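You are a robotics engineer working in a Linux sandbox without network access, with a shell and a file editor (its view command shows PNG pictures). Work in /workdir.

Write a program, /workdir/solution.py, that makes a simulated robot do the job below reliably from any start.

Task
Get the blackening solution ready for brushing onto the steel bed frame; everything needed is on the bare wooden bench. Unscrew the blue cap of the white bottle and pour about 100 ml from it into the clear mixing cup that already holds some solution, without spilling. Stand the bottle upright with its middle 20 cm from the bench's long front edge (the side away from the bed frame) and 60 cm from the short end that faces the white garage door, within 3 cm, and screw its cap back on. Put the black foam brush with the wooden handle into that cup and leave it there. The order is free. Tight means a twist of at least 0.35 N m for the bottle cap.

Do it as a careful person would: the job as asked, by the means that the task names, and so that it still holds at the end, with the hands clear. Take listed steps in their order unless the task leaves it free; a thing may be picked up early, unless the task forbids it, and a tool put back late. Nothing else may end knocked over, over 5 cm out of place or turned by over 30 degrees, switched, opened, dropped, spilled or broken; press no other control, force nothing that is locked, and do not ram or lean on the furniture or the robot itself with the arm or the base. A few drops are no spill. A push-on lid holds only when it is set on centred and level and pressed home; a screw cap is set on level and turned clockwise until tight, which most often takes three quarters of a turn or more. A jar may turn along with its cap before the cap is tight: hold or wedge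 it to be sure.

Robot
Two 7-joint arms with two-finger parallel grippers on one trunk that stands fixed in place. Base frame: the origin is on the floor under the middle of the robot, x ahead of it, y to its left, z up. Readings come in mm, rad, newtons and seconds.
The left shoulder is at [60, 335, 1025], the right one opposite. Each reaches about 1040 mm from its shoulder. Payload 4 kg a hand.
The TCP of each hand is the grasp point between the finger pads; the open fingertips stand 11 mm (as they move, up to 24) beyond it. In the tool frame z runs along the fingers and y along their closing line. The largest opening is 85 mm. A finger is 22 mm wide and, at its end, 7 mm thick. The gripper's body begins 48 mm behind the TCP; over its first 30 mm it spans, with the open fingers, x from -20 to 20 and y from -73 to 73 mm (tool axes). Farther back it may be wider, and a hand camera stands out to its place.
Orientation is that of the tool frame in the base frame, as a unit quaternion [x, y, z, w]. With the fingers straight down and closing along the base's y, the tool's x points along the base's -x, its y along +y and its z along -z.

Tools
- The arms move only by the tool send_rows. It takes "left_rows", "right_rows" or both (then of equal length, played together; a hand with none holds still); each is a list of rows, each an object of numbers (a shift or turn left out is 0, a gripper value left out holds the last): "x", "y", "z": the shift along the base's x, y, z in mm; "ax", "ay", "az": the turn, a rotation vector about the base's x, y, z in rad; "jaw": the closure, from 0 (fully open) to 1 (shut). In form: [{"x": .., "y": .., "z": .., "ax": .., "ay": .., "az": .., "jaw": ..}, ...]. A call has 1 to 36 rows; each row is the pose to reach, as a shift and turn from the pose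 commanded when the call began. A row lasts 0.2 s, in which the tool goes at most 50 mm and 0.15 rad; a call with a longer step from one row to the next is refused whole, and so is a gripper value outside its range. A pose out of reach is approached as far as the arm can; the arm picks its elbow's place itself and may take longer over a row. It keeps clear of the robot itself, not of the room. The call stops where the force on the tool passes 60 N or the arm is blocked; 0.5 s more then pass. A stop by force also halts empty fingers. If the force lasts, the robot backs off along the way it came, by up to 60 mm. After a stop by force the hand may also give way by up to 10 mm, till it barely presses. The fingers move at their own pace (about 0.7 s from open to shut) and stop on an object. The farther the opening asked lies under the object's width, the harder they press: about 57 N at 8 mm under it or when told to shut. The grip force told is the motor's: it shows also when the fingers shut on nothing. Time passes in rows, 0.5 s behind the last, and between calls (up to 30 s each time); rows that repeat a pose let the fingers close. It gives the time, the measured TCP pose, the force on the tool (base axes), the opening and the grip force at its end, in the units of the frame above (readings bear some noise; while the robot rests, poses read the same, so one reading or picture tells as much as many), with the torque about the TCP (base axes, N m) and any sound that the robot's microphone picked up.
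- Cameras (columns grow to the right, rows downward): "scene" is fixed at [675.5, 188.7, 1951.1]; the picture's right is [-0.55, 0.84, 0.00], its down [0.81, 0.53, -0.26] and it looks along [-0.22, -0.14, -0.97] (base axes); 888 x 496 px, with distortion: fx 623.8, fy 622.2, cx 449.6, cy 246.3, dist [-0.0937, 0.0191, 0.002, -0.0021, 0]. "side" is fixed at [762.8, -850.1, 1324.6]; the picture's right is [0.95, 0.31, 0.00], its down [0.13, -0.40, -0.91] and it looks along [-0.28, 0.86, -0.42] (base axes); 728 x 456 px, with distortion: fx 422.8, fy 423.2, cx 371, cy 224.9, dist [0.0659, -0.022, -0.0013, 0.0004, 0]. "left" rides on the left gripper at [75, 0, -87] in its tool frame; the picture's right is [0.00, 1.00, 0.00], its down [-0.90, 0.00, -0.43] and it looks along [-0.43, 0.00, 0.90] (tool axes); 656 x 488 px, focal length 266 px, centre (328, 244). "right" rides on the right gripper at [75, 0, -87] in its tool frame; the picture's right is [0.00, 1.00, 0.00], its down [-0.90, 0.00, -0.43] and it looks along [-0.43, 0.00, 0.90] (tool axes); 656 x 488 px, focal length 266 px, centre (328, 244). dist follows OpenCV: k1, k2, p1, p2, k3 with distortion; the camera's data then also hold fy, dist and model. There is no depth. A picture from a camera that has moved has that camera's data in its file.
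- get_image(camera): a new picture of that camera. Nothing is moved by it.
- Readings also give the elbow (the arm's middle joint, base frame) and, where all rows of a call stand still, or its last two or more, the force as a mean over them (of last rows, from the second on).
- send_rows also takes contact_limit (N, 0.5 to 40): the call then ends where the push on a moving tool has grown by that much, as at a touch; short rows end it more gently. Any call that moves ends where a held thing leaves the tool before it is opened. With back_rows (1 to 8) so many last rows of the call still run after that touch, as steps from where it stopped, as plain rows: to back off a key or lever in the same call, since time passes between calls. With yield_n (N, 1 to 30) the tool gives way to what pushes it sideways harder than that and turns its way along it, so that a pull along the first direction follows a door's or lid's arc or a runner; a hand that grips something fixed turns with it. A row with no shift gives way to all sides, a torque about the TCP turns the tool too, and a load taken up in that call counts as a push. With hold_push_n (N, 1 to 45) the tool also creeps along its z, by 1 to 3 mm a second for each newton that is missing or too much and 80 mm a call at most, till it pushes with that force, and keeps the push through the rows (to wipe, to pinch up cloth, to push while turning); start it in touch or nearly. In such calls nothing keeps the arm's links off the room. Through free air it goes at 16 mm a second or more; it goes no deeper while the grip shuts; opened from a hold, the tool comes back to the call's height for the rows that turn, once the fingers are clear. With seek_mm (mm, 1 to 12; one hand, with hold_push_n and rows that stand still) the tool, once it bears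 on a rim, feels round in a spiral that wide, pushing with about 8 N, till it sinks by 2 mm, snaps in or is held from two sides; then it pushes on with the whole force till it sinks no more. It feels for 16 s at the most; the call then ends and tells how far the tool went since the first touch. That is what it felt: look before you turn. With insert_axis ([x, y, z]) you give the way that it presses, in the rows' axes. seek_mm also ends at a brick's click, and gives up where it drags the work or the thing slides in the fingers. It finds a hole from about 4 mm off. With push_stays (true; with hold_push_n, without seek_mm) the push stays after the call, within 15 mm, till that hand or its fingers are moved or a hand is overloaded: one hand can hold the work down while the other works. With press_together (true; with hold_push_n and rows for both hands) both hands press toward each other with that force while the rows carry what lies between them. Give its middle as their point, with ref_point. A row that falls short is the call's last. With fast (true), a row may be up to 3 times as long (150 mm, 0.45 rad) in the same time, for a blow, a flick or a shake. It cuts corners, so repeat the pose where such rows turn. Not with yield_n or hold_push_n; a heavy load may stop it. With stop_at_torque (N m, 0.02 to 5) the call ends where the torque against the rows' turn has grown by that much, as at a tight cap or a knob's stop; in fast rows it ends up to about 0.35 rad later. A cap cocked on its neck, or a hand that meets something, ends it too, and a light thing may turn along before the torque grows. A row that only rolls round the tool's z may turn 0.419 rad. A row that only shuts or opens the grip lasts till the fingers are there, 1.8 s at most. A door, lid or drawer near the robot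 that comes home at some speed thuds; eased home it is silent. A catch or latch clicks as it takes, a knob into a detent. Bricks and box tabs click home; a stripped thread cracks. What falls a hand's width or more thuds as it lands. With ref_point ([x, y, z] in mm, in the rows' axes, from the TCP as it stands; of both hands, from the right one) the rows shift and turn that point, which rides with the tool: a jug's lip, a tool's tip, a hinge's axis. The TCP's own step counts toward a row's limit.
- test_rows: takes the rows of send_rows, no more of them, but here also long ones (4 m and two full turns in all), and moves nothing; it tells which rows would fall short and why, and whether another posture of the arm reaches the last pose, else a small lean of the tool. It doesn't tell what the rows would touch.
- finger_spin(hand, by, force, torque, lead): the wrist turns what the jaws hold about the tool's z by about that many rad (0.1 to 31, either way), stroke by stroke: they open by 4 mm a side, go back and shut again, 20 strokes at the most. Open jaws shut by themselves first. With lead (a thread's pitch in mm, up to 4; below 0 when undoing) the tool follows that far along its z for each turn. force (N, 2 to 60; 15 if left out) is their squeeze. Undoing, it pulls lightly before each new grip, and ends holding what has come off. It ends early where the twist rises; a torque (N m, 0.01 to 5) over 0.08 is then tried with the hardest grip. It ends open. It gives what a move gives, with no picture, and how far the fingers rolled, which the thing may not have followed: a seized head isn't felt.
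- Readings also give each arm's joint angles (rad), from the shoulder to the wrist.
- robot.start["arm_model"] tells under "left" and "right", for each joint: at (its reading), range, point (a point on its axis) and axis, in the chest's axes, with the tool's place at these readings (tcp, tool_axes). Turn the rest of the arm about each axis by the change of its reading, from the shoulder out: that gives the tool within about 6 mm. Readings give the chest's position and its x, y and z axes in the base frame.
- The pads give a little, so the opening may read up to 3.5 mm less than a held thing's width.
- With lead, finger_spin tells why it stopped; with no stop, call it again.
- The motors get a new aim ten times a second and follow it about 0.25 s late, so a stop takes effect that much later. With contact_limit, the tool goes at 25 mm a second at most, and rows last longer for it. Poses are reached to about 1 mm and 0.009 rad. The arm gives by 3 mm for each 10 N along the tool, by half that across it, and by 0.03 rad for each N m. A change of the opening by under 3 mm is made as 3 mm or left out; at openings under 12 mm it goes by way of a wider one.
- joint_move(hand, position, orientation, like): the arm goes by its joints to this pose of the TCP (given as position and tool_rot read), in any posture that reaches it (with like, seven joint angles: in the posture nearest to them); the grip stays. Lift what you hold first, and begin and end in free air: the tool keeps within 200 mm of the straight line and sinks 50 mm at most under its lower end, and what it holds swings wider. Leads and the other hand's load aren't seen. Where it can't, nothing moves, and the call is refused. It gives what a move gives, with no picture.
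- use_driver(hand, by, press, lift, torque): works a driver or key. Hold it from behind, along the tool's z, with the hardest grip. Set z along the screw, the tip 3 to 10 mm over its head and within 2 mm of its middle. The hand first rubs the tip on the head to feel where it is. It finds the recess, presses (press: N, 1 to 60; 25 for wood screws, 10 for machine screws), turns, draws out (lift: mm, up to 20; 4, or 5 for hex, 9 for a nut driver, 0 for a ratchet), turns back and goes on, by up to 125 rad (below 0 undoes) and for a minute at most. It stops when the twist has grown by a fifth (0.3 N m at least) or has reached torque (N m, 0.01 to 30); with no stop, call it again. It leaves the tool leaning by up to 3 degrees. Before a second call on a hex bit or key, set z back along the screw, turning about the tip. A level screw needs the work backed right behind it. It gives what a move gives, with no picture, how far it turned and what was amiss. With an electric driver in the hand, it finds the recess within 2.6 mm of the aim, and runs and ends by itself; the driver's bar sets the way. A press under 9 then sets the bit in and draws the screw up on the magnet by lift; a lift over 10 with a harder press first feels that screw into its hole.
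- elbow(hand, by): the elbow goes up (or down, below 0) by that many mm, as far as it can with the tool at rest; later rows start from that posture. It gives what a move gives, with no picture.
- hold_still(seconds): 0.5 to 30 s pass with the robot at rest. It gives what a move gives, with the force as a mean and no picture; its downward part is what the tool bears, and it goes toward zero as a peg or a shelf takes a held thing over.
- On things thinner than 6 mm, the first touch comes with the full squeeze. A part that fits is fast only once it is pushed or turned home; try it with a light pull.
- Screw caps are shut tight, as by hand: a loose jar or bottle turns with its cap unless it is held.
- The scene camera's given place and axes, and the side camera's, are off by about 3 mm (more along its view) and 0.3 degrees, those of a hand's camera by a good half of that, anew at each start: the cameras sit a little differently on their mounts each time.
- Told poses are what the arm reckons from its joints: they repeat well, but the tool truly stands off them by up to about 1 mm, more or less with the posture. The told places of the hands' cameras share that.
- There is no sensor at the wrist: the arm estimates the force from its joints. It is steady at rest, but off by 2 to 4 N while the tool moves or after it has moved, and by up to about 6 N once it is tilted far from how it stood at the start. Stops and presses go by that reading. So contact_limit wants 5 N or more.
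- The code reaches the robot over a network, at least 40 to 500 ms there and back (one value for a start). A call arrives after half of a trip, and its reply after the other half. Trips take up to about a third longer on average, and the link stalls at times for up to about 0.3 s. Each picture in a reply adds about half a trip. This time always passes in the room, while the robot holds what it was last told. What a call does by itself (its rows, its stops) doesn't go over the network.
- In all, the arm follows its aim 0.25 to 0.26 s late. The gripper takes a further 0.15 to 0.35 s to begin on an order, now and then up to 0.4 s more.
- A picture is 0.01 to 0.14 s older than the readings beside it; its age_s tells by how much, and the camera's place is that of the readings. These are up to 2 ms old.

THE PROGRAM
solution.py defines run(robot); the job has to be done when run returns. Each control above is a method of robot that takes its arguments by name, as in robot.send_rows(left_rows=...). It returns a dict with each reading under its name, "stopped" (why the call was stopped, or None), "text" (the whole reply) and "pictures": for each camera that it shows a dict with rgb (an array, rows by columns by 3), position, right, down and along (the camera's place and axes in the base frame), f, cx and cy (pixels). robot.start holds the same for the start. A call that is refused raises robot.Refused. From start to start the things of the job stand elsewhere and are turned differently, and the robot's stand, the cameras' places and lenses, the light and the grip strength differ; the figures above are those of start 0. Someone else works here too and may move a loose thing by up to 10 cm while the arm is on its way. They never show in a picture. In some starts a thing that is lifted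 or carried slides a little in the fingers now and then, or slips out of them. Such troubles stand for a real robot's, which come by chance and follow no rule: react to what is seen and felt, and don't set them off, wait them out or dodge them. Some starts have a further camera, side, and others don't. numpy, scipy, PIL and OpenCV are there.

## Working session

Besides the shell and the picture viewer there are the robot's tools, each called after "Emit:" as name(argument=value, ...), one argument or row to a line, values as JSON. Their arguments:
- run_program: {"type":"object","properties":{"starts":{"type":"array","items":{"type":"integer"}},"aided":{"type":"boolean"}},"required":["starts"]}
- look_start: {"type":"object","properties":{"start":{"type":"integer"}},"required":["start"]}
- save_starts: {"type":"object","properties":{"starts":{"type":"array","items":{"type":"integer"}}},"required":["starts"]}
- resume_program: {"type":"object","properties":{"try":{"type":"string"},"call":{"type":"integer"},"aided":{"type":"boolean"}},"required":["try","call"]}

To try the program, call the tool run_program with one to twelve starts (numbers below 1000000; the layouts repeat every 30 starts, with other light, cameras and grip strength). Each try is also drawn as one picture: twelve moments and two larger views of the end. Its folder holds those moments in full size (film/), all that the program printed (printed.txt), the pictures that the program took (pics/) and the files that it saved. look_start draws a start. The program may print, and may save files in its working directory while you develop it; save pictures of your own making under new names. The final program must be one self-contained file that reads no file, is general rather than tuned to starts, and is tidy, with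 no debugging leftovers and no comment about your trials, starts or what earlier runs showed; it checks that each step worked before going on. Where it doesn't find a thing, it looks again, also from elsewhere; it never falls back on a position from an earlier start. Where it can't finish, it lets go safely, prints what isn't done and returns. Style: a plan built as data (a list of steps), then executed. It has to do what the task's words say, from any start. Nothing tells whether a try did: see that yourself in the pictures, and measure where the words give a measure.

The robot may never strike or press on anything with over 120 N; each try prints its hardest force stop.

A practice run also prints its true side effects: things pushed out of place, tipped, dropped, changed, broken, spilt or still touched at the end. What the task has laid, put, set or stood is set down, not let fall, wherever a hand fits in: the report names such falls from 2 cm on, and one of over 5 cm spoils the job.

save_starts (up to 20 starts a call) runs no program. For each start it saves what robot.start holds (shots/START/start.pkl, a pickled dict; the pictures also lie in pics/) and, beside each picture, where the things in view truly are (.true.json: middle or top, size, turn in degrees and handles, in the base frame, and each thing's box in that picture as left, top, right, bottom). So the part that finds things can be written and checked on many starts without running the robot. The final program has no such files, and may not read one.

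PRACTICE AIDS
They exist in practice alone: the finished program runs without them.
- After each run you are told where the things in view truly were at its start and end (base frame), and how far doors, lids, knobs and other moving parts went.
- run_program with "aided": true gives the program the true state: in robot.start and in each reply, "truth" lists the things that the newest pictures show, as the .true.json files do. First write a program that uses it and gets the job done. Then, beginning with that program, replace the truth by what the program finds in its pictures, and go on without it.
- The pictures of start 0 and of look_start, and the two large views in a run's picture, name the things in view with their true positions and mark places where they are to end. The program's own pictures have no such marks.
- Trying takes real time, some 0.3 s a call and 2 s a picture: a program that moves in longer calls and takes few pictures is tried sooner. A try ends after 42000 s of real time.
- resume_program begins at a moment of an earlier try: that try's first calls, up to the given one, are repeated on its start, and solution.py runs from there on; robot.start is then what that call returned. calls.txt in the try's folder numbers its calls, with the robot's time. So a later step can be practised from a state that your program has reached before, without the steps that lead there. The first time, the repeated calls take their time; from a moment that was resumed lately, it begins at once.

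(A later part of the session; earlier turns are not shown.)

```bash
cd /workdir && cat src/f_plan.py
```

```text
# ---------------------------------------------------------------- planning

GRIP_PITCH, GRIP_HEIGHT, GRIP_SHORT, STAND_OFF = rad(13), 83.0, 2.0, 115.0
CAP_GRIP, CAP_LOOK, CAP_OPENING, BENCH_SHY, WRIST_END = 7.0, 91.0, 52.0, 2.0, 2.6
LOW_CARRY, HIGH_CARRY = 26.0, RIM_HEIGHT + 26
LIP_BEYOND, LIP_CLEARANCE, DRY_TILT, MOST_TILT = 2.0, 11.0, rad(56), rad(108)
BRUSH_OPENING, BRUSH_STAND_OFF, BRUSH_CARRY, CUP_FLOOR = 64.0, 100.0, 40.0, 4.0

BOTTLE_BALLS = np.vstack([np.c_[26 * heading(rad(np.arange(0, 360, 45.0))) + 11 * UP, np.full(8, 12.0)],
                          [(0, 0, 38, 38), (0, 0, 76, 38), (0, 0, 112, 38), (0, 0, 145, 22), (0, 0, 160, 19)]])
CAP_BALLS = np.array([(0.0, 0.0, 14.0, 20.0)])
TURNING_HAND = np.array([(0, 0, 10, 35), (0, 0, -50, 70), (0, 0, -125, 110), (0, 0, -240, 55)], float)
BRUSH_BALLS = np.array([(x, 0, 0, 8) for x in (-80, -60, -40, -20, 0, 20)]
                       + [(x, y, 0, 10) for x in (31, 47, 63, 79) for y in (-17, 0, 17)], float)


class Grip:
    """Where a held thing's frame lies in the tool frame. Several grips may be stacked."""

    def __init__(self, tool_p, tool_R):
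        """From the tool's pose in the thing's frame."""
        self.tool_p, self.tool_R = tool_p, tool_R

    def __getitem__(self, index):
        return Grip(self.tool_p[index], self.tool_R[index])

    def tool(self, p, R):
        """The tool's pose with the thing at p, R."""
        return p + apply(R, self.tool_p), R @ self.tool_R

    def thing(self, p, R):
        """The thing's pose with the tool at p, R."""
        R = R @ np.swapaxes(self.tool_R, -1, -2)
        return p - apply(R, self.tool_p), R

    def load(self, balls):
        return place_balls(balls, *self.thing(np.zeros(3), np.eye(3)))


SIDE_GRIP = Grip(np.array([-GRIP_SHORT, 0, GRIP_HEIGHT]), tool_axes(0.0, GRIP_PITCH))


def slid(slide):
    """The foot and axes of a bottle whose mouth has gone forward, aside and up, and that leans forward, by so much."""
    axes = turn((0, 1, 0), slide[..., 3])
    return slide[..., :3] + NECK_TOP * (UP - axes[..., 2]), axes


def cheapest(cost, what):
    best = np.argmin(cost)
    if not np.isfinite(cost[best]):
        raise NoWay(f"there is no way to {what}")
    return best


def side_approach(xy, yaw, back):
    """The tool's pose that far back from holding the standing bottle."""
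    return SIDE_GRIP.tool(on_bench(xy) - np.asarray(back)[..., None] * heading(yaw), turn(UP, yaw))


def side_costs(hand, xy):
    """Directions from which to take or leave the bottle standing at xy, and their costs."""
    yaws = rad(np.arange(-120, 121, 5.0))
    p, R = side_approach(xy, yaws[:, None], np.linspace(0, STAND_OFF, 4))
    p = np.concatenate([p, p[:, -1:] + 60 * UP], 1)
    return yaws, hand.cost(p, R, hand_balls(FULL_OPENING), ("bottle", "bench", "brush"))


def plan_level_way(hand, grip, balls, start, end, lifts, skip):
    """A way between two places (x, y, height, yaw) for a held thing with these balls: its cost and the tool's poses."""
    t, bends, others = np.linspace(0, 1, 13)[:, None], np.arange(-140, 141, 70.0), hand.other.balls
    dx, dy, lift, dyaw = grid(bends, bends, lifts, rad([-35, 0, 35]))
    way = start + t * (end - start) + 4 * t * (1 - t) * np.c_[dx, dy, 0 * dx, dyaw][:, None]
    way[..., 2] = lift[:, None]
    way = np.concatenate([np.tile(start, (len(way), 1, 1)), way, np.tile(end, (len(way), 1, 1))], 1)
    at, axes = on_bench(way, way[..., 2]), turn(UP, way[..., 3])
    p, R = grip.tool(at, axes)
    load = place_balls(balls, at, axes)
    load_gap = np.minimum(hand.room.clearance(load, skip), gap_between(load, others))[:, 1:-1].min(1)
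    cost = (hand.cost(p, R, hand_balls(hand.width), skip, others) + strain(load_gap, 6, 26)
            + np.hypot(dx, dy) / 400 + np.abs(dyaw) / 4 + (lift - min(lifts)) / 250
            + 2 * ramp(hand.room.bench.measure(way)[..., 0], 70, 0).mean(1))
    best = np.argmin(cost)
    return cost[best], (p[best, 1:-1], R[best, 1:-1])


def plan_carry(hand, grip, start, end):
    """The cost of carrying the bottle between two places, and the way."""
    lifts = [lift for lift in (LOW_CARRY, 50.0, HIGH_CARRY, HIGH_CARRY + 60) if lift >= max(start[2], end[2]) - 12]
    return plan_level_way(hand, grip, BOTTLE_BALLS, start, end, lifts or [start[2]], ("bottle", "bench"))


def best_carry(hand, grip, start, ends, costs, what):
    """Among the cheapest ends, the best one together with the way there."""
    best = (np.inf,)
    for k in np.argsort(costs)[:10]:
        if costs[k] < best[0]:
            cost, way = plan_carry(hand, grip, start, ends[k])
            best = min(best, (costs[k] + 0.5 * cost, ends[k], way), key=lambda choice: choice[0])
    if not np.isfinite(best[0]):
        raise NoWay(f"there is no way to {what}")
    return best[1:]


def standing_gap(room, xy):
    """How far the bottle would stand from other things at each place."""
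    return room.clearance(place_balls(BOTTLE_BALLS, on_bench(xy), np.eye(3)), ("bottle", "bench"))


def over_cap(hand, xy, top):
    """The tool's poses for holding, and for looking at, a cap whose top is that high at each place."""
    p = on_bench(xy[..., None, :], top + np.array([CAP_GRIP, CAP_LOOK + 20]))
    toward = p[..., :1, :] - hand.arm.shoulder
    return p, tool_axes(np.arctan2(toward[..., 1], toward[..., 0]), np.pi / 2)


def work_costs(left, right, places):
    """The cost of working the cap with the bottle at each place (x, y, height, yaw)."""
    room, taking = left.room, NO_BALLS
    if room.cap is not None:
        taking = place_balls(TURNING_HAND, *over_cap(right, room.cap, CAP_HEIGHT)).reshape(-1, 4)
    p, R = side_approach(places[:, None], places[:, None, 3], np.array([0, 40.0]))
    bottles = place_balls(BOTTLE_BALLS, on_bench(places), np.eye(3))
    return (right.cost(*over_cap(right, places, CAP_TOP), TURNING_HAND, ("bottle",))
            + left.cost(p, R, hand_balls(FULL_OPENING), ("bottle", "bench", "brush"), taking)
            + strain(np.minimum(standing_gap(room, places), gap_between(bottles, taking)), 10, 45)
            + strain(room.bench.measure(places)[:, 0], BOTTLE_RADIUS + 12, BOTTLE_RADIUS + 45)
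            + 2 * np.maximum(places[:, 3] - rad(10), 0))


def plan_work_spot(left, right, grip, start):
    """Where to stand the bottle so that both hands can work on it, and the way there."""
    from_front, from_end, yaw = grid(np.arange(55, 230, 20.0), np.arange(350, 950, 30.0), rad(np.arange(-80, 26, 15.0)))
    places = np.c_[left.room.bench.point(from_front, from_end), 0 * yaw, yaw]
    costs = work_costs(left, right, places) + norm(places[:, :2] - start[:2]) / 1200 + np.abs(yaw - start[3]) / 10
    return best_carry(left, grip, start, places, costs, "stand the bottle within reach of both hands")


def plan_cap_spot(hand):
    """A bare place on the bench for the cap, well away from the other hand."""
    from_front, from_end = grid(np.arange(45, 260, 15.0), np.arange(400, 1200, 20.0))
    xy = hand.room.bench.point(from_front, from_end)
    p, R = over_cap(hand, xy, CAP_HEIGHT)
    apart = gap_between(place_balls(TURNING_HAND, p, R).reshape(len(xy), -1, 4), hand.other.balls)
    costs = (hand.cost(p, R, TURNING_HAND, ("bench", "cap"), least=-15) + strain(apart, 15, 150)
             + strain(from_front, 30, 120) + norm(xy - hand.arm.shoulder[:2]) / 1000)
    return xy[cheapest(costs, "lay the cap down")]


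def pour_poses(grip, cup, yaw, side, tilt):
    """The tool's pose with the bottle tilted to one side of its heading, clear of the rim.

    Upright, the bottle is beside the cup; as it tilts, its lip comes over the cup's middle.
    """
    tilt = np.asarray(tilt, float)
    back = NECK_TOP - np.linspace(0, NECK_TOP, 85)
    bulge = np.interp(NECK_TOP - back, *BOTTLE.T) - NECK_RADIUS
    sine, cosine = np.sin(tilt)[..., None], np.cos(tilt)[..., None]
    over_cup = bulge * cosine - back * sine > -LIP_BEYOND - RIM_RADIUS - LIP_CLEARANCE
    height = RIM_HEIGHT + LIP_CLEARANCE + 15 * ramp(tilt, rad(40), 0)
    height = height + np.max((back * cosine + bulge * sine) * over_cup, -1)
    side = np.asarray(side, float)[..., None]
    R = turn(side * heading(yaw), tilt) @ turn(UP, yaw)
    beyond = LIP_BEYOND - 60 * ramp(tilt, rad(45), 0)[..., None]
    lip = on_bench(cup, height) + beyond * side * heading(yaw - np.pi / 2)
    p, R = grip.tool(lip - apply(R, NECK_TOP * UP - side * (0, NECK_RADIUS, 0)), R)
    balls = place_balls(hand_balls(2 * BOTTLE_RADIUS), p, R)
    room = (balls[..., 3] + LIP_CLEARANCE) ** 2 - np.maximum(norm(balls[..., :2] - cup) - RIM_RADIUS, 0) ** 2
    lift = (BENCH_TOP + RIM_HEIGHT + np.sqrt(np.abs(room)) - balls[..., 2]) * (room > 0)
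    return p + lift.max(-1, initial=0)[..., None] * UP, R


CAMERA_AT = np.array([75.0, 0.0, -87.0])
CAMERA_AXES = np.array([[0, 1, 0], [-0.903, 0, -0.429], [-0.429, 0, 0.903]])


def watch_costs(hand, cup):
    """Poses from which the hand's camera looks down into the cup, past its own fingers, and their costs."""
    toward = cup - hand.arm.shoulder[:2]
    look, distance, steep, down, aside, roll = grid(
        np.arctan2(toward[1], toward[0]) + rad(np.arange(-100, 101, 20.0)), (280, 330, 390), rad([55, 60, 66]),
        rad([0, 8, 16, 24]), rad([-32, -16, 0, 16, 32]), rad(np.arange(-135, 181, 45.0)))
    sight = tool_axes(look, steep, roll)
    eye = on_bench(cup, 35) + 40 * heading(look) - distance[:, None] * sight[..., 2]
    R = sight @ turn((0, 1, 0), down) @ turn((1, 0, 0), aside)
    p = eye - apply(R, CAMERA_AT)
    seen = (rings([(0, 42), (RIM_HEIGHT, RIM_RADIUS + 8)], on_bench(cup)) - eye[:, None]) @ R @ CAMERA_AXES.T
    u, v = np.moveaxis(seen[..., :2] / np.maximum(seen[..., 2:], 1e-3), -1, 0)
    fine = (np.abs(u).max(1) < 1.0) & (v.min(1) > -0.85) & ((v - 0.3 * np.abs(u)).max(1) < 0.03)
    fine &= norm((p + 14 * R[..., 2])[:, :2] - cup) > RIM_RADIUS + 25
    p, R, eye = p[fine], R[fine], eye[fine]
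    cost = hand.cost(p[:, None] + np.array([0, 50.0])[:, None] * UP, R[:, None], hand.body, ("bottle",), least=15)
    cost += ((distance - 280) / 300 + 2 * np.abs(steep - rad(61)) + np.abs(aside) / 5 + np.abs(roll) / 20)[fine]
    order = np.argsort(cost)[:min(900, np.isfinite(cost).sum())]
    return p[order], R[order], eye[order], cost[order]


def in_sight(eyes, cup, balls):
    """For each eye, the share of the liquid's far edge that the balls leave free."""
    away = np.arctan2(cup[1] - eyes[:, 1], cup[0] - eyes[:, 0])
    edge = on_bench(cup, 45) + 41 * heading(away[:, None] + rad(np.arange(-50, 51, 12.5)))
    ray = eyes[:, None] - edge
    ray /= norm(ray)[..., None]
    offsets = balls[:, :3] - edge[..., None, :]
    passing = norm(offsets) ** 2 - np.einsum("erbi,eri->erb", offsets, ray) ** 2
    return np.all(passing > balls[:, 3] ** 2, -1).mean(-1)


def plan_pour(left, right, grip, start, spurned):
    """The heading and side for pouring, the way there, and the pose from which the right hand watches.

    Spurned are places from which watching has failed.
    """
    room, cup = left.room, left.room.cup
    yaws, sides = grid(rad(np.arange(-100, 101, 10.0)), (-1, 1))
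    tilts = rad([0, 22, 45, 68, 88, np.degrees(MOST_TILT)])
    p, R = pour_poses(grip, cup, yaws[:, None], sides[:, None], tilts)
    loads = place_balls(grip.load(BOTTLE_BALLS), p, R)
    costs = (left.cost(p, R, hand_balls(left.width), ("bottle", "cup"))
             + strain(room.clearance(loads, ("bottle", "cup")).min(1), 12, 40)
             + np.abs(yaws - rad(-25)) / 6)
    watch_p, watch_R, eye, watch_cost = watch_costs(right, cup)
    for place in spurned:
        watch_cost += 2 * ramp(norm(eye - place), 130, 30)
    watcher = right.arm.balls(watch_p, watch_R, right.arm.solve(watch_p, watch_R)[1], right.body)
    best = (np.inf,)
    for k in np.argsort(costs)[:24]:
        if not len(watch_cost) or costs[k] + watch_cost.min() >= best[0]:
            break
        pourer = left.arm.balls(p[k], R[k], left.arm.solve(p[k], R[k])[1], left.body)
        watching = (watch_cost + strain(gap_between(watcher, pourer.reshape(-1, 4)), 20, 70)
                    + strain(in_sight(eye, cup, pourer[3:5].reshape(-1, 4)), 0.3, 0.9))
        w = np.argmin(watching)
        if costs[k] + watching[w] < best[0]:
            foot = grip.thing(p[k, 0], R[k, 0])[0]
            cost, way = plan_carry(left, grip, start, np.r_[foot - BENCH_TOP * UP, yaws[k]])
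            choice = (costs[k] + watching[w] + 0.5 * cost, yaws[k], sides[k], way, (watch_p[w], watch_R[w]))
            if choice[0] < best[0]: info = (costs[k], watch_cost[w], watching[w], in_sight(eye[w:w + 1], cup, pourer[3:5].reshape(-1, 4))[0], *(eye[w] - on_bench(cup)), *watch_R[w][:, 2])  #dbg
            best = min(best, choice, key=lambda c: c[0])
    if not np.isfinite(best[0]):
        raise NoWay("there is no way to pour into the cup and watch it")
    note("pour plan cost %.2f yaw %d side %d" % (best[0], np.degrees(best[1]), best[2]), np.array(info))  #dbg
    return best[1:]


def tip_grips():
    """Ways to take the lying brush by its handle, with the fingertips just off the bench."""
    along, pitch, roll = grid((0, -62), rad([50, 63, 77, 90, 103, 117, 130]), (0, np.pi))
    reach = finger_reach(2 * HANDLE_RADIUS)
    height = reach * np.sin(pitch) + 11 * np.abs(np.cos(pitch)) + 1.5
    p = np.c_[along - (reach - 16) * np.cos(pitch), 0 * along, height - FOAM_HEIGHT / 2]
    return Grip(p, tool_axes(0 * pitch, pitch, roll))


def deep_grips():
    """Ways to hold the handle's end along the whole of the pads, with the brush before the hand's camera."""
    along, pitch = grid((-62.0,), rad([22, 30, 38, 46]))
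    return Grip(np.outer(along, (1, 0, 0)), tool_axes(0 * pitch, pitch))


def way_in(p, R):
    """The way of the open hand to the handle."""
    return p[..., None, :] - np.array([BRUSH_STAND_OFF, 60, 25, 0])[:, None] * R[..., None, :, 2]


def sharing_costs(givers, takers):
    """What it costs to have one hand with each of the first grips, and one with each of the second, on the handle."""
    hands = [place_balls(hand_balls(BRUSH_OPENING), way_in(grips.tool_p, grips.tool_R), grips.tool_R[:, None])
             for grips in (givers, takers)]
    return np.transpose([strain(gap_between(hands[0], taker.reshape(-1, 4)).min(1), 10, 25) for taker in hands[1]])


TIP_GRIPS, DEEP_GRIPS = tip_grips(), deep_grips()
TIP_COSTS = TIP_GRIPS.tool_R[:, 0, 2] ** 2
SHARING_COSTS = sharing_costs(TIP_GRIPS, DEEP_GRIPS)


def level(poses, height=FOAM_HEIGHT / 2):
    """The frames of the level brush at (x, y, direction of the foam); it lies on the bench unless it is higher."""
    return on_bench(poses, height), turn(UP, poses[..., 2])


def reach_costs(hand, grips, poses, height):
    """The cost of getting to the handle of the level brush, for each grip and pose."""
    p, R = grips[:, None].tool(*level(poses, height))
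    path = np.concatenate([way_in(p, R), p[..., None, :] + BRUSH_CARRY * UP], -2)
    cost = hand.cost(path.reshape(-1, 5, 3), R.reshape(-1, 1, 3, 3), hand_balls(BRUSH_OPENING), ("brush", "bench"),
                     hand.other.balls, 0, 25)
    return cost.reshape(p.shape[:-1])


def dip_poses(grips, cup, yaw, lean, height):
    """The tool's pose with the brush foam down in the cup's middle, its tip that high over the cup's floor."""
    R = turn(UP, yaw) @ turn((0, 1, 0), np.pi / 2 + lean)
    foam = on_bench(cup, CUP_FLOOR + FOAM_LENGTH / 2 + height)
    return grips.tool(foam - (BRUSH_LENGTH - FOAM_LENGTH) / 2 * R[..., 0], R)


def backing_away(p, R):
    """The way of the open hand from the brush in the cup."""
    return p[..., None, :] - np.array([40, 90.0])[:, None] * R[..., None, :, 2]


def plan_dip(hand, grips):
    """For each grip the cost, yaw and lean of the best way to put the brush into the cup and to back away."""
    yaw, lean = grid(rad(np.arange(0, 360, 12.0)), rad([0, -9, 9, -18, 18]))
    p, R = dip_poses(grips[:, None, None], hand.room.cup, yaw[:, None], lean[:, None], np.linspace(HIGH_CARRY, 0, 3))
    p = np.concatenate([p, backing_away(p[..., -1, :], R[..., 0, :, :])], -2)
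    cost = hand.cost(p.reshape(-1, 5, 3), R.reshape(-1, 1, 3, 3), hand_balls(BRUSH_OPENING), ("brush",),
                     hand.other.balls, 4, 20).reshape(p.shape[:2])
    back = hand.arm.shoulder[:2] - hand.room.cup
    cost += 3 * lean ** 2 + 0.2 * np.abs(wrap(yaw - np.arctan2(back[1], back[0])))
    best = np.argmin(cost, 1)
    return cost.min(1), yaw[best], lean[best]


def plan_pick(hands, brush):
    """The hand and grip for the lying brush, its way to a new pose, that pose, and the other hand's grip there.

    Where the first grip leaves no room for a second, there is none: the brush has to be laid down and taken anew.
    """
    room = hands[0].room
    from_front, from_end, spin = grid((80, 120, 160, 200), np.arange(250, 1000, 55.0), rad(np.arange(-280, 281, 20.0)))
    poses = np.c_[room.bench.point(from_front, from_end), brush[2] + spin]
    balls = place_balls(BRUSH_BALLS, *level(poses))
    costs = (strain(room.clearance(balls, ("brush", "bench")), 15, 60) + strain(room.bench.measure(balls)[..., 0].min(1), 30, 90)
             + np.abs(spin) / 8 + norm(poses[:, :2] - brush[:2]) / 600)
    poses, costs = poses[np.isfinite(costs)], costs[np.isfinite(costs)]
    gives = np.array([reach_costs(hand, TIP_GRIPS, poses, FOAM_HEIGHT / 2) + TIP_COSTS[:, None] for hand in hands])
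    takes = np.array([reach_costs(hand.other, DEEP_GRIPS, poses, BRUSH_CARRY)
                      + plan_dip(hand.other, DEEP_GRIPS)[0][:, None] for hand in hands])
    takes = takes[:, None] + SHARING_COSTS[..., None]
    anew = np.broadcast_to((gives + takes.min(2)).min((0, 1)) + 2.0, gives.shape)
    picks = np.array([reach_costs(hand, TIP_GRIPS, brush[None], FOAM_HEIGHT / 2) for hand in hands])
    costs = (costs + picks + gives)[:, :, None] + np.concatenate([takes, anew[:, :, None]], 2)
    best = (np.inf,)
    for _ in range(40):
        h, g, d, k = index = np.unravel_index(np.argmin(costs), costs.shape)
        if costs[index] >= best[0]:
            break
        hand, grip, deep = hands[h], TIP_GRIPS[g], DEEP_GRIPS[d] if d < takes.shape[2] else None
        cost, way = plan_level_way(hand, grip, BRUSH_BALLS, np.insert(brush, 2, BRUSH_CARRY),
                                   np.insert(poses[k], 2, BRUSH_CARRY), [BRUSH_CARRY], ("brush", "bench"))
        if deep is not None:
            p, R = way[0][-1], way[1][-1]
            giver = hand.arm.balls(p, R, hand.arm.solve(p, R)[1], hand_balls(BRUSH_OPENING))
            p, R = deep.tool(*level(poses[k], BRUSH_CARRY))
            cost += hand.other.cost(way_in(p, R)[None], R, hand_balls(BRUSH_OPENING), ("brush", "bench"), giver, 0, 20)[0]
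        best = min(best, (costs[index] + 0.5 * cost, hand, grip, way, poses[k], deep), key=lambda choice: choice[0])
        costs[h, g, :, (norm(poses[:, :2] - poses[k, :2]) < 70) & (np.abs(poses[:, 2] - poses[k, 2]) < 0.5)] = np.inf
    if not np.isfinite(best[0]):
        raise NoWay("there is no way to take the brush")
    note("brush plan %.2f" % best[0], _, best[1].name, best[2].tool_p, best[2].tool_R[:, 0], best[4] - brush, None if best[5] is None else best[5].tool_R[:, 0])  #dbg
    return best[1:]
```

```bash
cd /workdir && sed -n 1,400p src/g_job.py
```

```text
# ---------------------------------------------------------------- the job

BOTTLE_SQUEEZE, CAP_SQUEEZE = 2 * BOTTLE_RADIUS - 12.5, 2 * CAP_RADIUS - 9
LEAST_SCORES = {"bottle": (0.52, 0.36), "cup": (0.42, 0.42), "brush": (0.66, 0.5), "cap": (0.62, 0.62)}
RUNNING_EXCESS = 14.0    # by so many millilitres the level looks too high while the stream runs
ATTEMPTS = 8

Hold = namedtuple("Hold", "hand grip home firm")


class Job:
    """The state of the work, and its steps. A step that has failed can be begun again."""

    def __init__(self, robot):
        self.link = Link(robot)
        self.left, self.right = self.hands = Hand(self.link, "left"), Hand(self.link, "right")
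        self.left.other, self.right.other = self.right, self.left
        self.room = None
        self.scene_error = np.zeros(3)    # what has to be added to places that the scene camera shows
        self.grip = None                  # how the left hand holds the bottle
        self.bottle_sight = None          # where its camera saw the bottle when it was taken
        self.capped = True                # the cap is on the neck
        self.cap_seat = None              # how high the left camera saw the cap when it was tight
        self.cap_aim = None               # where the right camera sees a top that is straight under it, in tool axes
        self.cap_sight = None             # where it saw the cap when that was taken
        self.cup_held = None              # the millilitres in the cup before pouring
        self.poured = 0.0
        self.spurned = []                 # places from which the level in the cup was not to be seen
        self.brush_hold = None            # the hand with the brush, its grip, where it may lay it, whether that grip is deep

    # ------------------------------------------------------------ looking

    def overview(self, camera="scene"):
        picture = dict(self.link.picture(camera))
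        if camera == "scene":
            picture["position"] = picture["position"] + self.scene_error
        circle = heading(rad(np.arange(0, 360, 45.0))) @ np.array([picture["right"], picture["down"], picture["along"]])
        return View(picture, [ball[:3] + 0.85 * ball[3] * circle for hand in self.hands for ball in hand.balls])

    def spot(self, name, view, near=None, radius=0):
        """Where the view shows the thing, or None."""
        close = near is not None and norm(view.origin - on_bench(near)) < 480
        if name == "brush":
            pose, value = find_brush(view, self.room, near, radius)
        else:
            score = {"cup": rim_score if close else cup_score, "cap": loose_cap_score,
                     "bottle": bottle_score if self.capped else open_bottle_score}[name]
            cup = None if name == "cup" else self.room.cup
            pose, value = find_round(lambda v, xy: score(v, xy) * (cup is None or norm(xy - cup) > RIM_RADIUS),
                                     view, self.room, near, radius)
        note("t %.0f" % self.link.readings["clock"], name, "close" if close else "far", pose, "%.2f" % value)  #dbg
        return pose if value >= LEAST_SCORES[name][int(close)] else None

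    def park(self):
        """Takes the hands out of the way, the steeper one first, but for the one that holds the bottle."""
        for hand in sorted(self.hands, key=lambda hand: hand.R[2, 2]):
            if hand is self.right or self.grip is None:
                hand.park()

    def views(self):
        """Ever more looks at the bench: from the fixed cameras, then from the free hands."""
        yield self.overview()
        self.park()
        yield self.overview()
        if "side" in self.link.robot.start["pictures"]:
            yield self.overview("side")
        for hand in self.hands:
            for y in () if len(hand.load) else (1.0, 0.1):
                p, R = hand.arm.shoulder * (1, y, 1) + (450, 0, 110), tool_axes(0.0, rad(66))
                if np.isfinite(hand.plan_travel(p, R)[0]):
                    hand.travel(p, R)
                    yield hand.view()
                    hand.park()

    def search(self, name):
        """Notes where the thing is, looking near where it was and then anywhere. Tells whether it is found."""
        known = getattr(self.room, name)
        for view in self.views():
            pose = None if known is None else self.spot(name, view, known, 125)
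            if pose is None:
                pose = self.spot(name, view)
            if pose is not None:
                self.note_place(name, pose)
                return True
        return False

    def locate(self, name):
        if not self.search(name):
            raise Trouble(f"the {name} is nowhere to be seen")
        return getattr(self.room, name)

    def note_place(self, name, pose):
        """Takes over a place seen from afar if the thing has been moved; a closer look may have told the old one."""
        known = getattr(self.room, name)
        if known is None or norm(pose[:2] - known[:2]) > 13 or np.abs(wrap(pose[2:] - known[2:])).sum() > 0.08:
            if known is not None: note("MOVED", name, known, pose)  #dbg
            setattr(self.room, name, pose)

    def update(self):
        """Notes where the things on the bench are now, as far as the scene camera shows them. Gives its view."""
        view = self.overview()
        self.room.set_clutter(carve([view], self.room, self.room.heights))
        for name in LEAST_SCORES:
            known = getattr(self.room, name)
            pose = None if known is None else self.spot(name, view, known, 125)
            if pose is not None:
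                self.note_place(name, pose)
        return view

    def look_around(self):
        """Cuts the clutter down to what further looks leave of it."""
        for view in self.views():
            self.room.set_clutter(carve([view], self.room, self.room.heights))

    def survey(self):
        views = [self.overview(), self.left.view(), self.right.view()]
        bench = find_bench(views)
        if bench is None:
            self.set_room(Room(Bench((400.0, 700.0), 0.0)))
            views = list(self.views())[1:]
            bench = find_bench(views)
            if bench is None:
                raise Trouble("the bench's edges are not to be seen")
        note("bench", bench.corner, bench.yaw)  #dbg
        self.set_room(Room(bench))
        for name in ("cup", "bottle", "brush"):
            setattr(self.room, name, self.spot(name, views[0]))
        self.room.set_clutter(find_clutter(views, self.room))
        for name in ("cup", "bottle", "brush"):
            if getattr(self.room, name) is None and self.search(name):
                self.room.set_clutter(find_clutter(views, self.room))

    def set_room(self, room):
        self.room = self.left.room = self.right.room = room

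    # ------------------------------------------------------------ the bottle

    def take_bottle(self):
        """Takes the bottle from the side, looking again all the way in."""
        if self.grip is not None:
            return self.see_bottle()
        left, room = self.left, self.room
        self.right.park()
        if left.width < FULL_OPENING - 3:
            left.grip(FULL_OPENING)
        for _ in range(ATTEMPTS):
            yaws, costs = side_costs(left, self.locate("bottle"))
            yaw = yaws[cheapest(costs + np.abs(yaws - rad(-35)) / 8, "take the bottle")]
            left.travel(*side_approach(room.bottle, yaw, STAND_OFF))
            if self.close_in(yaw):
                return self.squeeze_bottle()
        raise Trouble("the bottle was never where the hand went")

    def close_in(self, yaw):
        """Brings the open fingers round the bottle. Tells whether it has stayed where it was."""
        left, room = self.left, self.room
        for back, leeway in ((60.0, 25.0), (0.0, 12.0)):
            xy = self.spot("bottle", left.view(), room.bottle, 20)
            if xy is None or norm(xy - room.bottle) > leeway:
                if not back:
                    left.go(*side_approach(room.bottle, yaw, STAND_OFF))
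                return False
            room.bottle = xy
            yaws, costs = side_costs(left, xy)
            if np.isinf(costs[np.argmin(np.abs(yaws - yaw))]):
                return False
            left.go(*side_approach(xy, yaw, back), step=16)
        return True

    def squeeze_bottle(self):
        """Closes the fingers on the middle of the bottle that stands between them."""
        left = self.left
        slide, self.capped = self.sight_bottle()
        if abs(slide[0]) > 4:
            left.go(left.p + slide[0] * SIDE_GRIP.thing(left.p, left.R)[1][:, 0], step=10)
        left.grip(BOTTLE_SQUEEZE)
        self.grip, left.load, self.room.bottle = SIDE_GRIP, SIDE_GRIP.load(BOTTLE_BALLS), None
        self.check_bottle()
        self.bottle_sight, self.capped = self.sight_bottle()

    def holds_bottle(self):
        return abs(self.left.width - 2 * BOTTLE_RADIUS) < 8 and self.left.read("grasp_force") > 15

    def check_bottle(self):
        if not self.holds_bottle():
            raise Trouble("the bottle is not in the hand")

    def sight_bottle(self):
        """How the left camera sees the bottle, from where it belongs between the fingers, and whether its cap is on."""
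        view, (origin, frame) = self.left.view(), SIDE_GRIP.thing(self.left.p, self.left.R)

        def pose(slide):
            foot, axes = slid(slide)
            return origin + foot @ frame.T, axes[..., 2] @ frame.T

        slide, value = find_within(lambda s: held_score(view, *pose(s)), (-28, -3, -30, -0.3), (24, 3, 10, 0.25), (2, 1, 1.5, 0.06))
        note("held", slide, "%.2f" % value, wears_cap(view, *pose(slide)), self.left.width)  #dbg
        if value < 0.45:
            raise Trouble("the bottle is not to be seen between the fingers")
        return slide, wears_cap(view, *pose(slide))

    def see_bottle(self):
        """Notes whether the standing bottle's cap is on, or how the lifted bottle sits between the fingers now."""
        self.check_bottle()
        slide, capped = self.sight_bottle()
        if self.bottle_place()[2] < 3:
            self.capped = capped
        else:
            foot, axes = slid((slide - self.bottle_sight * (0, 0, 1, 0)) * (1, 0, 1, abs(slide[3]) > 0.045))
            self.grip = Grip((SIDE_GRIP.tool_p - foot) @ axes, axes.T @ SIDE_GRIP.tool_R)
            self.left.load = self.grip.load(BOTTLE_BALLS)

    def bottle_slide(self):
        """How far the pads have moved on the bottle."""
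        return norm(self.grip.tool_p - SIDE_GRIP.tool_p)

    def bottle_place(self):
        """The held bottle's x, y, height over the bench and heading."""
        foot, axes = self.grip.thing(self.left.p, self.left.R)
        return np.r_[foot - BENCH_TOP * UP, np.arctan2(axes[1, 0], axes[0, 0])]

    def carry(self, p, R):
        """Lifts the bottle and takes it along the way."""
        self.left.go(p[0], R[0], step=15)
        self.check_bottle()
        self.left.go(p[1:], R[1:], step=22, swing=0.08)
        self.see_bottle()

    def set_down(self, place):
        """Lowers the bottle till it stands, and lets it settle between the open fingers."""
        p, R = self.grip.tool(on_bench(place), turn(UP, place[3]))
        self.left.go(p + 15 * UP, R, step=15)
        self.left.touch(p - 1.0 * UP, force=9)
        self.check_bottle()
        note("set down", self.bottle_place())  #dbg
        self.room.bottle = self.bottle_place()[:2]
        self.left.grip(FULL_OPENING)
        self.grip, self.left.load = None, NO_BALLS

    def stand_for_work(self):
        """Has the bottle stand, freshly held, where the right hand reaches its top."""
        self.take_bottle()
        self.update()
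        place = self.bottle_place()
        cost = work_costs(self.left, self.right, place[None])[0]
        note("work cost here %.2f" % cost, place)  #dbg
        if place[2] < 3 and self.grip is SIDE_GRIP and cost < 0.9:
            return
        self.right.park()
        place, way = plan_work_spot(self.left, self.right, self.grip, place)
        note("work spot", place)  #dbg
        self.carry(*way)
        self.set_down(place)
        self.left.go(*side_approach(self.room.bottle, place[3], 0.0))
        self.squeeze_bottle()

    def leave_bottle(self, spots, costs):
        """Stands the held bottle on the best of the spots, backs away and looks whether it stands there."""
        start = self.bottle_place()
        spot = spots[cheapest(costs, "find room for the bottle")]
        yaws, costs = side_costs(self.left, spot)
        ends = np.c_[np.tile(spot, (len(yaws), 1)), 0 * yaws, yaws]
        place, way = best_carry(self.left, self.grip, start, ends, costs + np.abs(yaws - start[3]) / 8, "bring the bottle there")
        self.carry(*way)
        self.set_down(place)
        self.left.go(*side_approach(self.room.bottle, place[3], STAND_OFF), step=20)
        xy = self.spot("bottle", self.left.view(), spot, 30)
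        if xy is None or norm(xy - spot) > 12:
            raise Trouble("the bottle does not stand where it should")
        self.left.park()

    def place_bottle(self):
        self.take_bottle()
        self.right.park()
        self.update()
        offsets = np.vstack([r * heading(rad(np.arange(0, 360, 45.0)))[:, :2] for r in (0, 8, 16)])
        spots = self.room.bench.point(GOAL_FROM_FRONT, GOAL_FROM_END) + offsets
        self.leave_bottle(spots, strain(standing_gap(self.room, spots), 2, 10) + norm(offsets) / 16)

    def stand_bottle_aside(self):
        if self.grip is not None:
            spots = self.room.bench.point(*grid(np.arange(80, 230, 20.0), np.arange(150, 800, 30.0)))
            self.leave_bottle(spots, strain(standing_gap(self.room, spots), 10, 70) + norm(spots - self.left.p[:2]) / 1000)

    # ------------------------------------------------------------ the cap

    def look_down(self, view, score, xy):
        """The place of a round top under the right hand."""
        found, value = find_round(score, view, self.room, xy, 20)
        note("top", found, "%.2f" % value, xy)  #dbg
        if value < 0.4:
            raise Trouble("what the hand came for is not under it")
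        return found

    def reach_round_cap(self, score, xy, top, wrist):
        """Brings the open fingers round the cap; two looks from opposite sides cancel the camera's own error."""
        right, over, half_turn = self.right, on_bench(xy, top + CAP_LOOK), np.copysign(np.pi, wrist)
        right.grip(CAP_OPENING)
        right.travel(over, right.upright(over, wrist - half_turn))
        first = self.look_down(right.view(), score, xy)
        right.roll(half_turn * right.arm.sense[6])
        second = self.look_down(right.view(), score, xy)
        if norm(first - second) > 10:
            raise Trouble("the two looks at the cap disagree")
        xy, R = (first + second) / 2, tool_axes(np.arctan2(right.R[1, 0], right.R[0, 0]), np.pi / 2)
        self.cap_aim = (on_bench(second) - on_bench(xy)) @ R
        right.go(on_bench(xy, top + CAP_GRIP + np.array([60, 26])), R, step=15)
        if right.touch(on_bench(xy, top + CAP_GRIP), force=10, step=4):
            right.go(on_bench(xy, top + CAP_LOOK), R, step=15)
            raise Trouble("the fingers met something on their way round the cap")

    def holds_cap(self):
        return abs(self.right.width - 2 * CAP_RADIUS) < 4 and self.right.read("grasp_force") > 5

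    def see_cap(self, view):
        """Where the right camera sees the held cap, from where it belongs, in tool axes."""
        p, R = self.right.p, self.right.R
        shift, value = find_within(lambda s: held_cap_score(view, p + (s + (CAP_GRIP + CAP_HEIGHT) * UP) @ R.T, -R[:, 2]),
                                   (-10, -4, -22), (10, 4, 16), (1, 0.7, 1.5))
        note("cap in hand", shift, "%.2f" % value, self.right.width)  #dbg
        if value < 0.3 or not self.holds_cap():
            raise Trouble("the cap is not in the hand")
        return shift

    def spin(self, **how):
        """Turns the cap. Tells why that has stopped."""
        text = self.link.call("finger_spin", hand="right", force=40, **how)["text"]
        note("spin", how, self.right.p, self.right.width, self.right.read("joint angles"), text[text.find("fingers rolled"):].replace("\n", " | "))  #dbg
        self.check_bottle()
        return text.partition("stopped:")[2].strip()

    def cap_level(self):
        """How high the left camera sees the cap on the held bottle; endless where it sees none."""
        view, place = self.left.view(), self.bottle_place()
        seat = on_bench(place, CAP_TOP - CAP_HEIGHT)
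        foot, value = find_within(lambda p: worn_cap_score(view, p), seat - (16, 16, 8), seat + (16, 16, 14), (1.5, 1.5, 1))
        note("cap seen at", foot - on_bench(place), "%.2f" % value)  #dbg
        return foot[2] if value > 0.35 else np.inf

    def unscrew(self):
        right = self.right
        if self.cap_seat is None:
            self.cap_seat = self.cap_level()
        self.reach_round_cap(top_score, self.bottle_place()[:2], CAP_TOP, -WRIST_END)
        for _ in range(3):
            self.spin(by=-14.0, torque=1.5, lead=-3.0)
            if self.holds_cap():
                break
        else:
            raise Trouble("the cap has not come off")
        right.load = CAP_BALLS
        right.go(on_bench(right.p, CAP_TOP + 60), step=8)
        self.see_bottle()
        if self.capped:
            raise Trouble("the cap is still on the neck")

    def lay_cap(self):
        """Lays the cap on the bench if the right hand has it."""
        right = self.right
        if right.load is CAP_BALLS:
            xy = plan_cap_spot(right)
            right.travel(on_bench(xy, 75), right.upright(on_bench(xy, 75)))
            shift = self.see_cap(right.view())
            right.go(on_bench(xy, CAP_HEIGHT + CAP_GRIP + max(shift[2], 0) + 14), step=15)
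            right.touch(on_bench(xy, CAP_HEIGHT + CAP_GRIP + 1), force=8)
            note("cap laid", right.p)  #dbg
            right.grip(CAP_OPENING)
            right.load, self.room.cap = NO_BALLS, xy
            right.go(on_bench(xy, CAP_HEIGHT + CAP_LOOK), step=20)
            self.room.cap = self.look_down(right.view(), loose_cap_score, xy)

    def take_cap(self):
        right = self.right
        self.reach_round_cap(loose_cap_score, self.locate("cap"), CAP_HEIGHT + BENCH_SHY, WRIST_END)
        right.grip(CAP_SQUEEZE)
        self.cap_sight = self.see_cap(right.view())
        if abs(self.cap_sight[0]) > 7:
            raise Trouble("the cap is not in the middle of the fingers")
        right.load, self.room.cap = CAP_BALLS, None
        right.go(on_bench(right.p, CAP_LOOK), step=12)

    def uncap(self):
        if self.right.load is not CAP_BALLS:
            self.stand_for_work()
            if self.capped:
                self.unscrew()
        self.lay_cap()
        if self.room.cap is None:
            self.search("cap")

    def set_cap_on(self):
        """Brings the held cap down over the neck and leaves it there, with the fingers round it."""
        right, xy = self.right, self.bottle_place()[:2]
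        over, on_rim = on_bench(xy, CAP_TOP + CAP_LOOK), NECK_TOP + CAP_HEIGHT + CAP_GRIP + BENCH_SHY
        R = right.upright(over, WRIST_END)
        right.travel(over, R)
        for _ in range(2):
            view = right.view()
```

```bash
cd /workdir && sed -n 400,760p src/g_job.py
```

```text
            view = right.view()
            slide = self.see_cap(view) - self.cap_sight
            if slide[2] < -11:
                raise Trouble("the cap has slid too far between the fingers")
            xy = self.look_down(view, mouth_score, xy)
            over[:2] = xy - (R @ (self.cap_aim + slide * (abs(slide[0]) > 2.5, 0, 0)))[:2]
            right.go(over, R)
        right.go(on_bench(over, on_rim + slide[2] + 6), R, step=12)
        self.left.view()  #dbg
        reply = right.send([{}] * 3, hold_push_n=9, seek_mm=4)
        note("seek", right.p, right.read("force"), reply["stopped"], reply["text"][-200:].replace("\n", " | "))  #dbg
        slide = self.see_cap(right.view()) - self.cap_sight
        note("sunk %.1f" % (BENCH_TOP + on_rim + slide[2] - right.p[2]))  #dbg
        if right.p[2] > BENCH_TOP + on_rim + slide[2] - 5:
            right.go(over, R, step=12)
            raise Trouble("the cap has not gone over the neck")
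        right.load, self.capped = NO_BALLS, True
        if norm(slide) > 4:
            right.grip(CAP_OPENING)
            right.go(right.p + R @ (slide * (1, 0, 1)), step=8)

    def recap(self):
        right = self.right
        self.lay_cap()
        self.take_bottle()
        if not self.capped and not self.search("cap"):
            self.stand_bottle_aside()
            self.locate("cap")
        self.stand_for_work()
        if self.capped:
            self.unscrew()
            self.lay_cap()
        self.take_cap()
        self.set_cap_on()
        for _ in range(3):
            why = self.spin(by=14.0, torque=CAP_TWIST, lead=3.0)
            if why:
                break
        right.grip(CAP_OPENING)
        right.go(on_bench(right.p, CAP_TOP + CAP_LOOK), step=15)
        if "twist" not in why or not self.cap_level() < min(self.cap_seat + 2.5, BENCH_TOP + CAP_TOP):
            raise Trouble("the cap has not gone home")
        right.park()

    # ------------------------------------------------------------ pouring

    def watch(self):
        """The right camera's view, without what the bottle hides."""
        foot, axes = self.grip.thing(self.left.p, self.left.R)
        return self.right.view(rings(BOTTLE[:4] + (0, 4), foot, axes), rings(BOTTLE[3:] + (2, 5), foot, axes))

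    def stand_by_cup(self):
        """Has the bottle beside the cup and the right camera over it. Gives the heading and the side for pouring."""
        left, right, room = self.left, self.right, self.room
        right.park()
        self.take_bottle()
        if self.bottle_slide() > 16:
            self.stand_for_work()
        self.update()
        if room.cup is None:
            self.locate("cup")
        yaw, side, way, watch = plan_pour(left, right, self.grip, self.bottle_place(), self.spurned)
        self.carry(*way)
        left.go(*pour_poses(self.grip, room.cup, yaw, side, 0.0), step=15)
        right.travel(*watch)
        self.see_bottle()
        if self.bottle_slide() > 16:
            raise Trouble("the bottle has slid too far between the fingers")
        view = self.watch()
        cup = self.spot("cup", view, room.cup, 115)
        if cup is None:
            self.spurned.append(view.origin)
            right.park()
            self.locate("cup")
            raise Trouble("the cup was not under the camera")
        error, room.cup = cup - room.cup, cup
        if norm(error) > 20:
            raise Trouble("the cup has been moved")
        if norm(error) < 13:
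            self.scene_error[:2] += error
        if find_level(view, cup)[1] < 0.2:
            self.spurned.append(view.origin)
            raise Trouble("the level in the cup is not to be seen")
        return yaw, side

    def pour(self):
        """Tilts in steps till it runs, then by what is missing; the last word has the level at rest."""
        yaw, side = self.stand_by_cup()
        left, cup = self.left, self.room.cup

        def tilt():
            return np.arccos(min(self.grip.thing(left.p, left.R)[1][2, 2], 1.0))

        def tilt_to(angle, swing):
            angles = np.linspace(tilt(), min(angle, MOST_TILT), 12)
            left.go(*pour_poses(self.grip, cup, yaw, side, angles), step=20, swing=swing)
            self.check_bottle()

        def volume():
            view = self.watch()
            note("t %.1f tilt %.1f holds %.0f level %.2f clear %.2f cup %.2f" % (self.link.readings["clock"], np.degrees(tilt()), retained(tilt()), *find_level(view, cup), rim_score(view, cup)), "ml %.0f" % (cup_volume(find_level(view, cup)[0]) - (self.cup_held or 0)))  #dbg
            if rim_score(view, cup) < 0.3:
                raise Trouble("the cup is no longer under the bottle")
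            return cup_volume(find_level(view, cup)[0])

        def missing(wait=0.0):
            if wait:
                self.link.call("hold_still", seconds=wait)
                self.see_bottle()
            self.poured = volume() - self.cup_held
            return POUR_ML - self.poured

        def can_tilt_on():
            return tilt() < MOST_TILT - 0.05

        try:
            tilt_to(DRY_TILT, 0.08)
            self.see_bottle()
            if self.poured < 8:
                self.cup_held = volume()
            wanted = missing()
            if wanted < 8:
                return
            while can_tilt_on():
                tilt_to(tilt_for(retained(tilt()) - min(28, max(wanted, 15))), 0.05)
                if missing() < wanted - 8:
                    break
            keep = []
            for _ in range(4):
                keep.append(retained(tilt()) - missing(1.5) - RUNNING_EXCESS)
                if retained(tilt()) < np.mean(keep[-2:]) + 6 or not can_tilt_on():
                    break
                tilt_to(tilt_for(np.mean(keep[-2:])), 0.006)
            for _ in range(3):
                steepest, empty = tilt(), not can_tilt_on()
                tilt_to(steepest - 0.3, 0.1)
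                wanted = missing(2.5)
                if wanted < 9 or empty:
                    break
                tilt_to(steepest - 0.05, 0.05)
                tilt_to(tilt_for(retained(steepest) - 0.8 * wanted), 0.008)
                self.link.call("hold_still", seconds=2.0)
        finally:
            if self.holds_bottle():
                tilt_to(0.0, 0.1)
        volume()  #dbg

    # ------------------------------------------------------------ the brush

    def holds_brush(self, hand):
        return abs(hand.width - 2 * HANDLE_RADIUS) < 4

    def check_brush(self):
        if not self.holds_brush(self.brush_hold.hand):
            raise Trouble("the brush is not in the hand")

    def pinch_brush(self, hand, grip):
        """Closes the fingertips on the handle of the lying brush."""
        room = self.room
        p, R = grip.tool(*level(room.brush))
        hand.grip(BRUSH_OPENING)
        hand.travel(way_in(p, R)[0], R)
        view, offsets = hand.view(), np.arange(-20, 21, 2.0)
        pose, value = find_near(lambda b: near_brush_score(view, b), room.brush, offsets, offsets, offsets[::2] / 130)
        note("brush near", pose, "%.2f" % value)  #dbg
        if value < 0.48:
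            raise Trouble("the brush is not under the hand")
        p, R = grip.tool(*level(pose))
        hand.go(way_in(p, R)[1:3], R, step=15)
        if hand.touch(p, force=8, step=2.5):
            hand.go(hand.p + 1.5 * UP)
        view = hand.view()
        note("handle", hand.p - p, *find_near(lambda b: handle_score(view, b), pose, offsets[7:14], offsets[7:14], offsets[9:12] / 60))  #dbg
        hand.grip(0)
        note("brush width", hand.width, hand.p)  #dbg
        if not self.holds_brush(hand):
            raise Trouble("the fingers have missed the handle")
        hand.load, self.brush_hold, room.brush = grip.load(BRUSH_BALLS), Hold(hand, grip, pose, False), None

    def hand_over(self, deep):
        """Lets the other hand take the handle's end deep between its pads."""
        giver, grip, home, _ = self.brush_hold
        taker = giver.other
        p, R = deep.tool(*grip.thing(giver.p, giver.R))
        taker.grip(BRUSH_OPENING)
        taker.travel(way_in(p, R)[0], R)
        self.check_brush()
        taker.go(way_in(p, R)[1:], R, step=15)
        taker.view()  #dbg
        self.check_brush()
        taker.grip(0)
        note("taken over", taker.width, giver.width, taker.read("force"), giver.read("force"))  #dbg
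        if not self.holds_brush(taker):
            raise Trouble("the other hand has missed the handle")
        giver.grip(BRUSH_OPENING)
        giver.load, taker.load, self.brush_hold = NO_BALLS, deep.load(BRUSH_BALLS), Hold(taker, deep, home, True)
        giver.go(way_in(giver.p, giver.R)[0], step=20)
        giver.park()

    def take_brush(self):
        """Brings the brush, close over the bench, to where both hands reach it, and hands it over there."""
        room = self.room
        for _ in range(3):
            if self.brush_hold is not None and self.brush_hold.firm:
                return
            self.lay_brush()
            self.park()
            try:
                hand, grip, way, pose, deep = plan_pick(self.hands, self.locate("brush"))
            except NoWay:
                if room.bottle is not None and norm(room.bottle - room.brush[:2]) < BRUSH_LENGTH:
                    self.take_bottle()
                    self.stand_bottle_aside()
                raise
            self.pinch_brush(hand, grip)
            hand.go(*way, step=22)
            self.brush_hold = Hold(hand, grip, pose, False)
            if deep is not None:
                self.hand_over(deep)
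        raise Trouble("the brush could not be handed over")

    def release_brush(self):
        self.check_brush()
        hand = self.brush_hold.hand
        hand.grip(BRUSH_OPENING)
        hand.load, self.brush_hold = NO_BALLS, None

    def lay_brush(self):
        """Lays the brush on the bench if a hand has it."""
        if self.brush_hold is not None:
            hand, grip, home, _ = self.brush_hold
            hand.other.park()
            p, R = grip.tool(*level(home, BRUSH_CARRY))
            if norm(hand.p - p) > 20:
                hand.travel(p, R)
            balls = place_balls(hand_balls(BRUSH_OPENING), p, R)
            hand.touch(p - (np.min(balls[:, 2] - balls[:, 3]) - BENCH_TOP) * UP, force=8, step=4)
            self.release_brush()
            self.room.brush = home
            hand.go(way_in(hand.p, R)[0], step=20)
            hand.park()

    def check_cup(self):
        """Makes sure that the scene camera shows the cup nowhere else, and no bare wood in its place."""
        cup, view = self.room.cup, self.update()
        note("bare at cup %.2f" % view.share(view.wood, rings([(20, 15), (20, 28)], on_bench(cup))))  #dbg
        if self.room.cup is not cup or view.share(view.wood, rings([(20, 15), (20, 28)], on_bench(cup))) > 0.5:
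            raise Trouble("the cup has been moved")

    def dip_brush(self):
        room = self.room
        self.locate("cup")
        self.take_brush()
        hand, grip = self.brush_hold[:2]
        cost, yaw, lean = (value[0] for value in plan_dip(hand, grip[None]))
        note("dip", hand.name, cost, yaw, lean)  #dbg
        if not np.isfinite(cost):
            self.lay_brush()
            raise Trouble("this grip won't get the brush into the cup")
        hand.travel(*dip_poses(grip, room.cup, yaw, lean, HIGH_CARRY))
        self.check_cup()
        hand.view()  #dbg
        if hand.touch(dip_poses(grip, room.cup, yaw, lean, 70)[0], force=7, step=5):
            raise Trouble("the brush has met something over the cup")
        self.check_cup()
        met = hand.touch(dip_poses(grip, room.cup, yaw, lean, 0)[0], force=7, step=4)
        note("dipped", met, hand.p - dip_poses(grip, room.cup, yaw, lean, 0)[0], hand.width)  #dbg
        if met and norm(hand.p - dip_poses(grip, room.cup, yaw, lean, 0)[0]) > 35:
            raise Trouble("the brush has not gone down into the cup")
        self.release_brush()
        room.dipped = True
        hand.go(backing_away(hand.p, hand.R), step=15)
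        hand.view()  #dbg
        hand.park()
        view = self.update()
        note("dipped score %.2f" % dipped_score(view, room.cup))  #dbg
        room.brush = self.spot("brush", view)
        if room.brush is not None:
            room.dipped = False
            raise Trouble("the brush lies on the bench")

    # ------------------------------------------------------------ at the end, and after a trouble

    def look_over(self):
        """Makes sure that the bottle has stayed in its place."""
        goal = self.room.bench.point(GOAL_FROM_FRONT, GOAL_FROM_END)
        if self.grip is not None or norm(self.locate("bottle") - goal) > 22:
            self.place_bottle()

    def recover(self):
        """Notes what the hands have lost, and frees them."""
        left, right = self.hands
        left.view(); right.view(); self.overview()  #dbg
        if self.grip is not None and not self.holds_bottle():
            self.grip, left.load = None, NO_BALLS
            left.grip(FULL_OPENING)
            left.follow([left.p - 90 * left.R[:, 2] * (1, 1, 0.3)], left.R, step=20)
        if right.load is CAP_BALLS and not self.holds_cap():
            right.load = NO_BALLS
        if self.brush_hold is not None and not self.holds_brush(self.brush_hold.hand):
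            self.brush_hold.hand.load, self.brush_hold = NO_BALLS, None
        for hand in self.hands:
            if not len(hand.load) and hand.width < CAP_OPENING - 5:
                hand.grip(CAP_OPENING)

    def let_go(self):
        """Sets down whatever the hands hold, and takes them out of the way."""
        for part in (self.lay_cap, self.lay_brush, self.right.park, self.stand_bottle_aside, self.left.park):
            try:
                part()
            except Trouble as trouble:
                print(f"Letting go: {trouble}.")
                self.recover()


Step = namedtuple("Step", "what do needs", defaults=(None,))
PLAN = [
    Step("find the bench and the things on it", Job.survey),
    Step("unscrew the cap", Job.uncap, needs=Job.survey),
    Step("pour 100 ml into the cup", Job.pour, needs=Job.uncap),
    Step("screw the cap back on", Job.recap, needs=Job.uncap),
    Step("stand the bottle in its place", Job.place_bottle, needs=Job.survey),
    Step("put the brush into the cup", Job.dip_brush, needs=Job.survey),
    Step("see that the bottle has stayed in its place", Job.look_over, needs=Job.place_bottle),
]


def attempt(job, step):
    """Does the step, beginning it again after a trouble. Tells whether it is done; if not, the hands have let go."""
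    troubles = [None]
    for _ in range(ATTEMPTS):
        try:
            note("t %.0f" % job.link.readings["clock"], "=====", step.what)  #dbg
            if troubles[-1] is NoWay and troubles.count(NoWay) == 1:
                job.look_around()
            step.do(job)
            return True
        except Trouble as trouble:
            print(f"Trying to {step.what}: {trouble}.")
            note("TROUBLE", trouble)  #dbg
            troubles.append(type(trouble))
            job.recover()
    job.let_go()
    return False


def run(robot):
    job, done = Job(robot), [None]
    for step in PLAN:
        if step.needs in done and attempt(job, step):
            done.append(step.do)
    print(f"Poured about {job.poured:.0f} ml.")
    for step in PLAN:
        if step.do not in done:
            print(f"Not done: {step.what}.")
    note("t %.0f" % job.link.readings["clock"], "END poured %.0f" % job.poured)  #dbg
```

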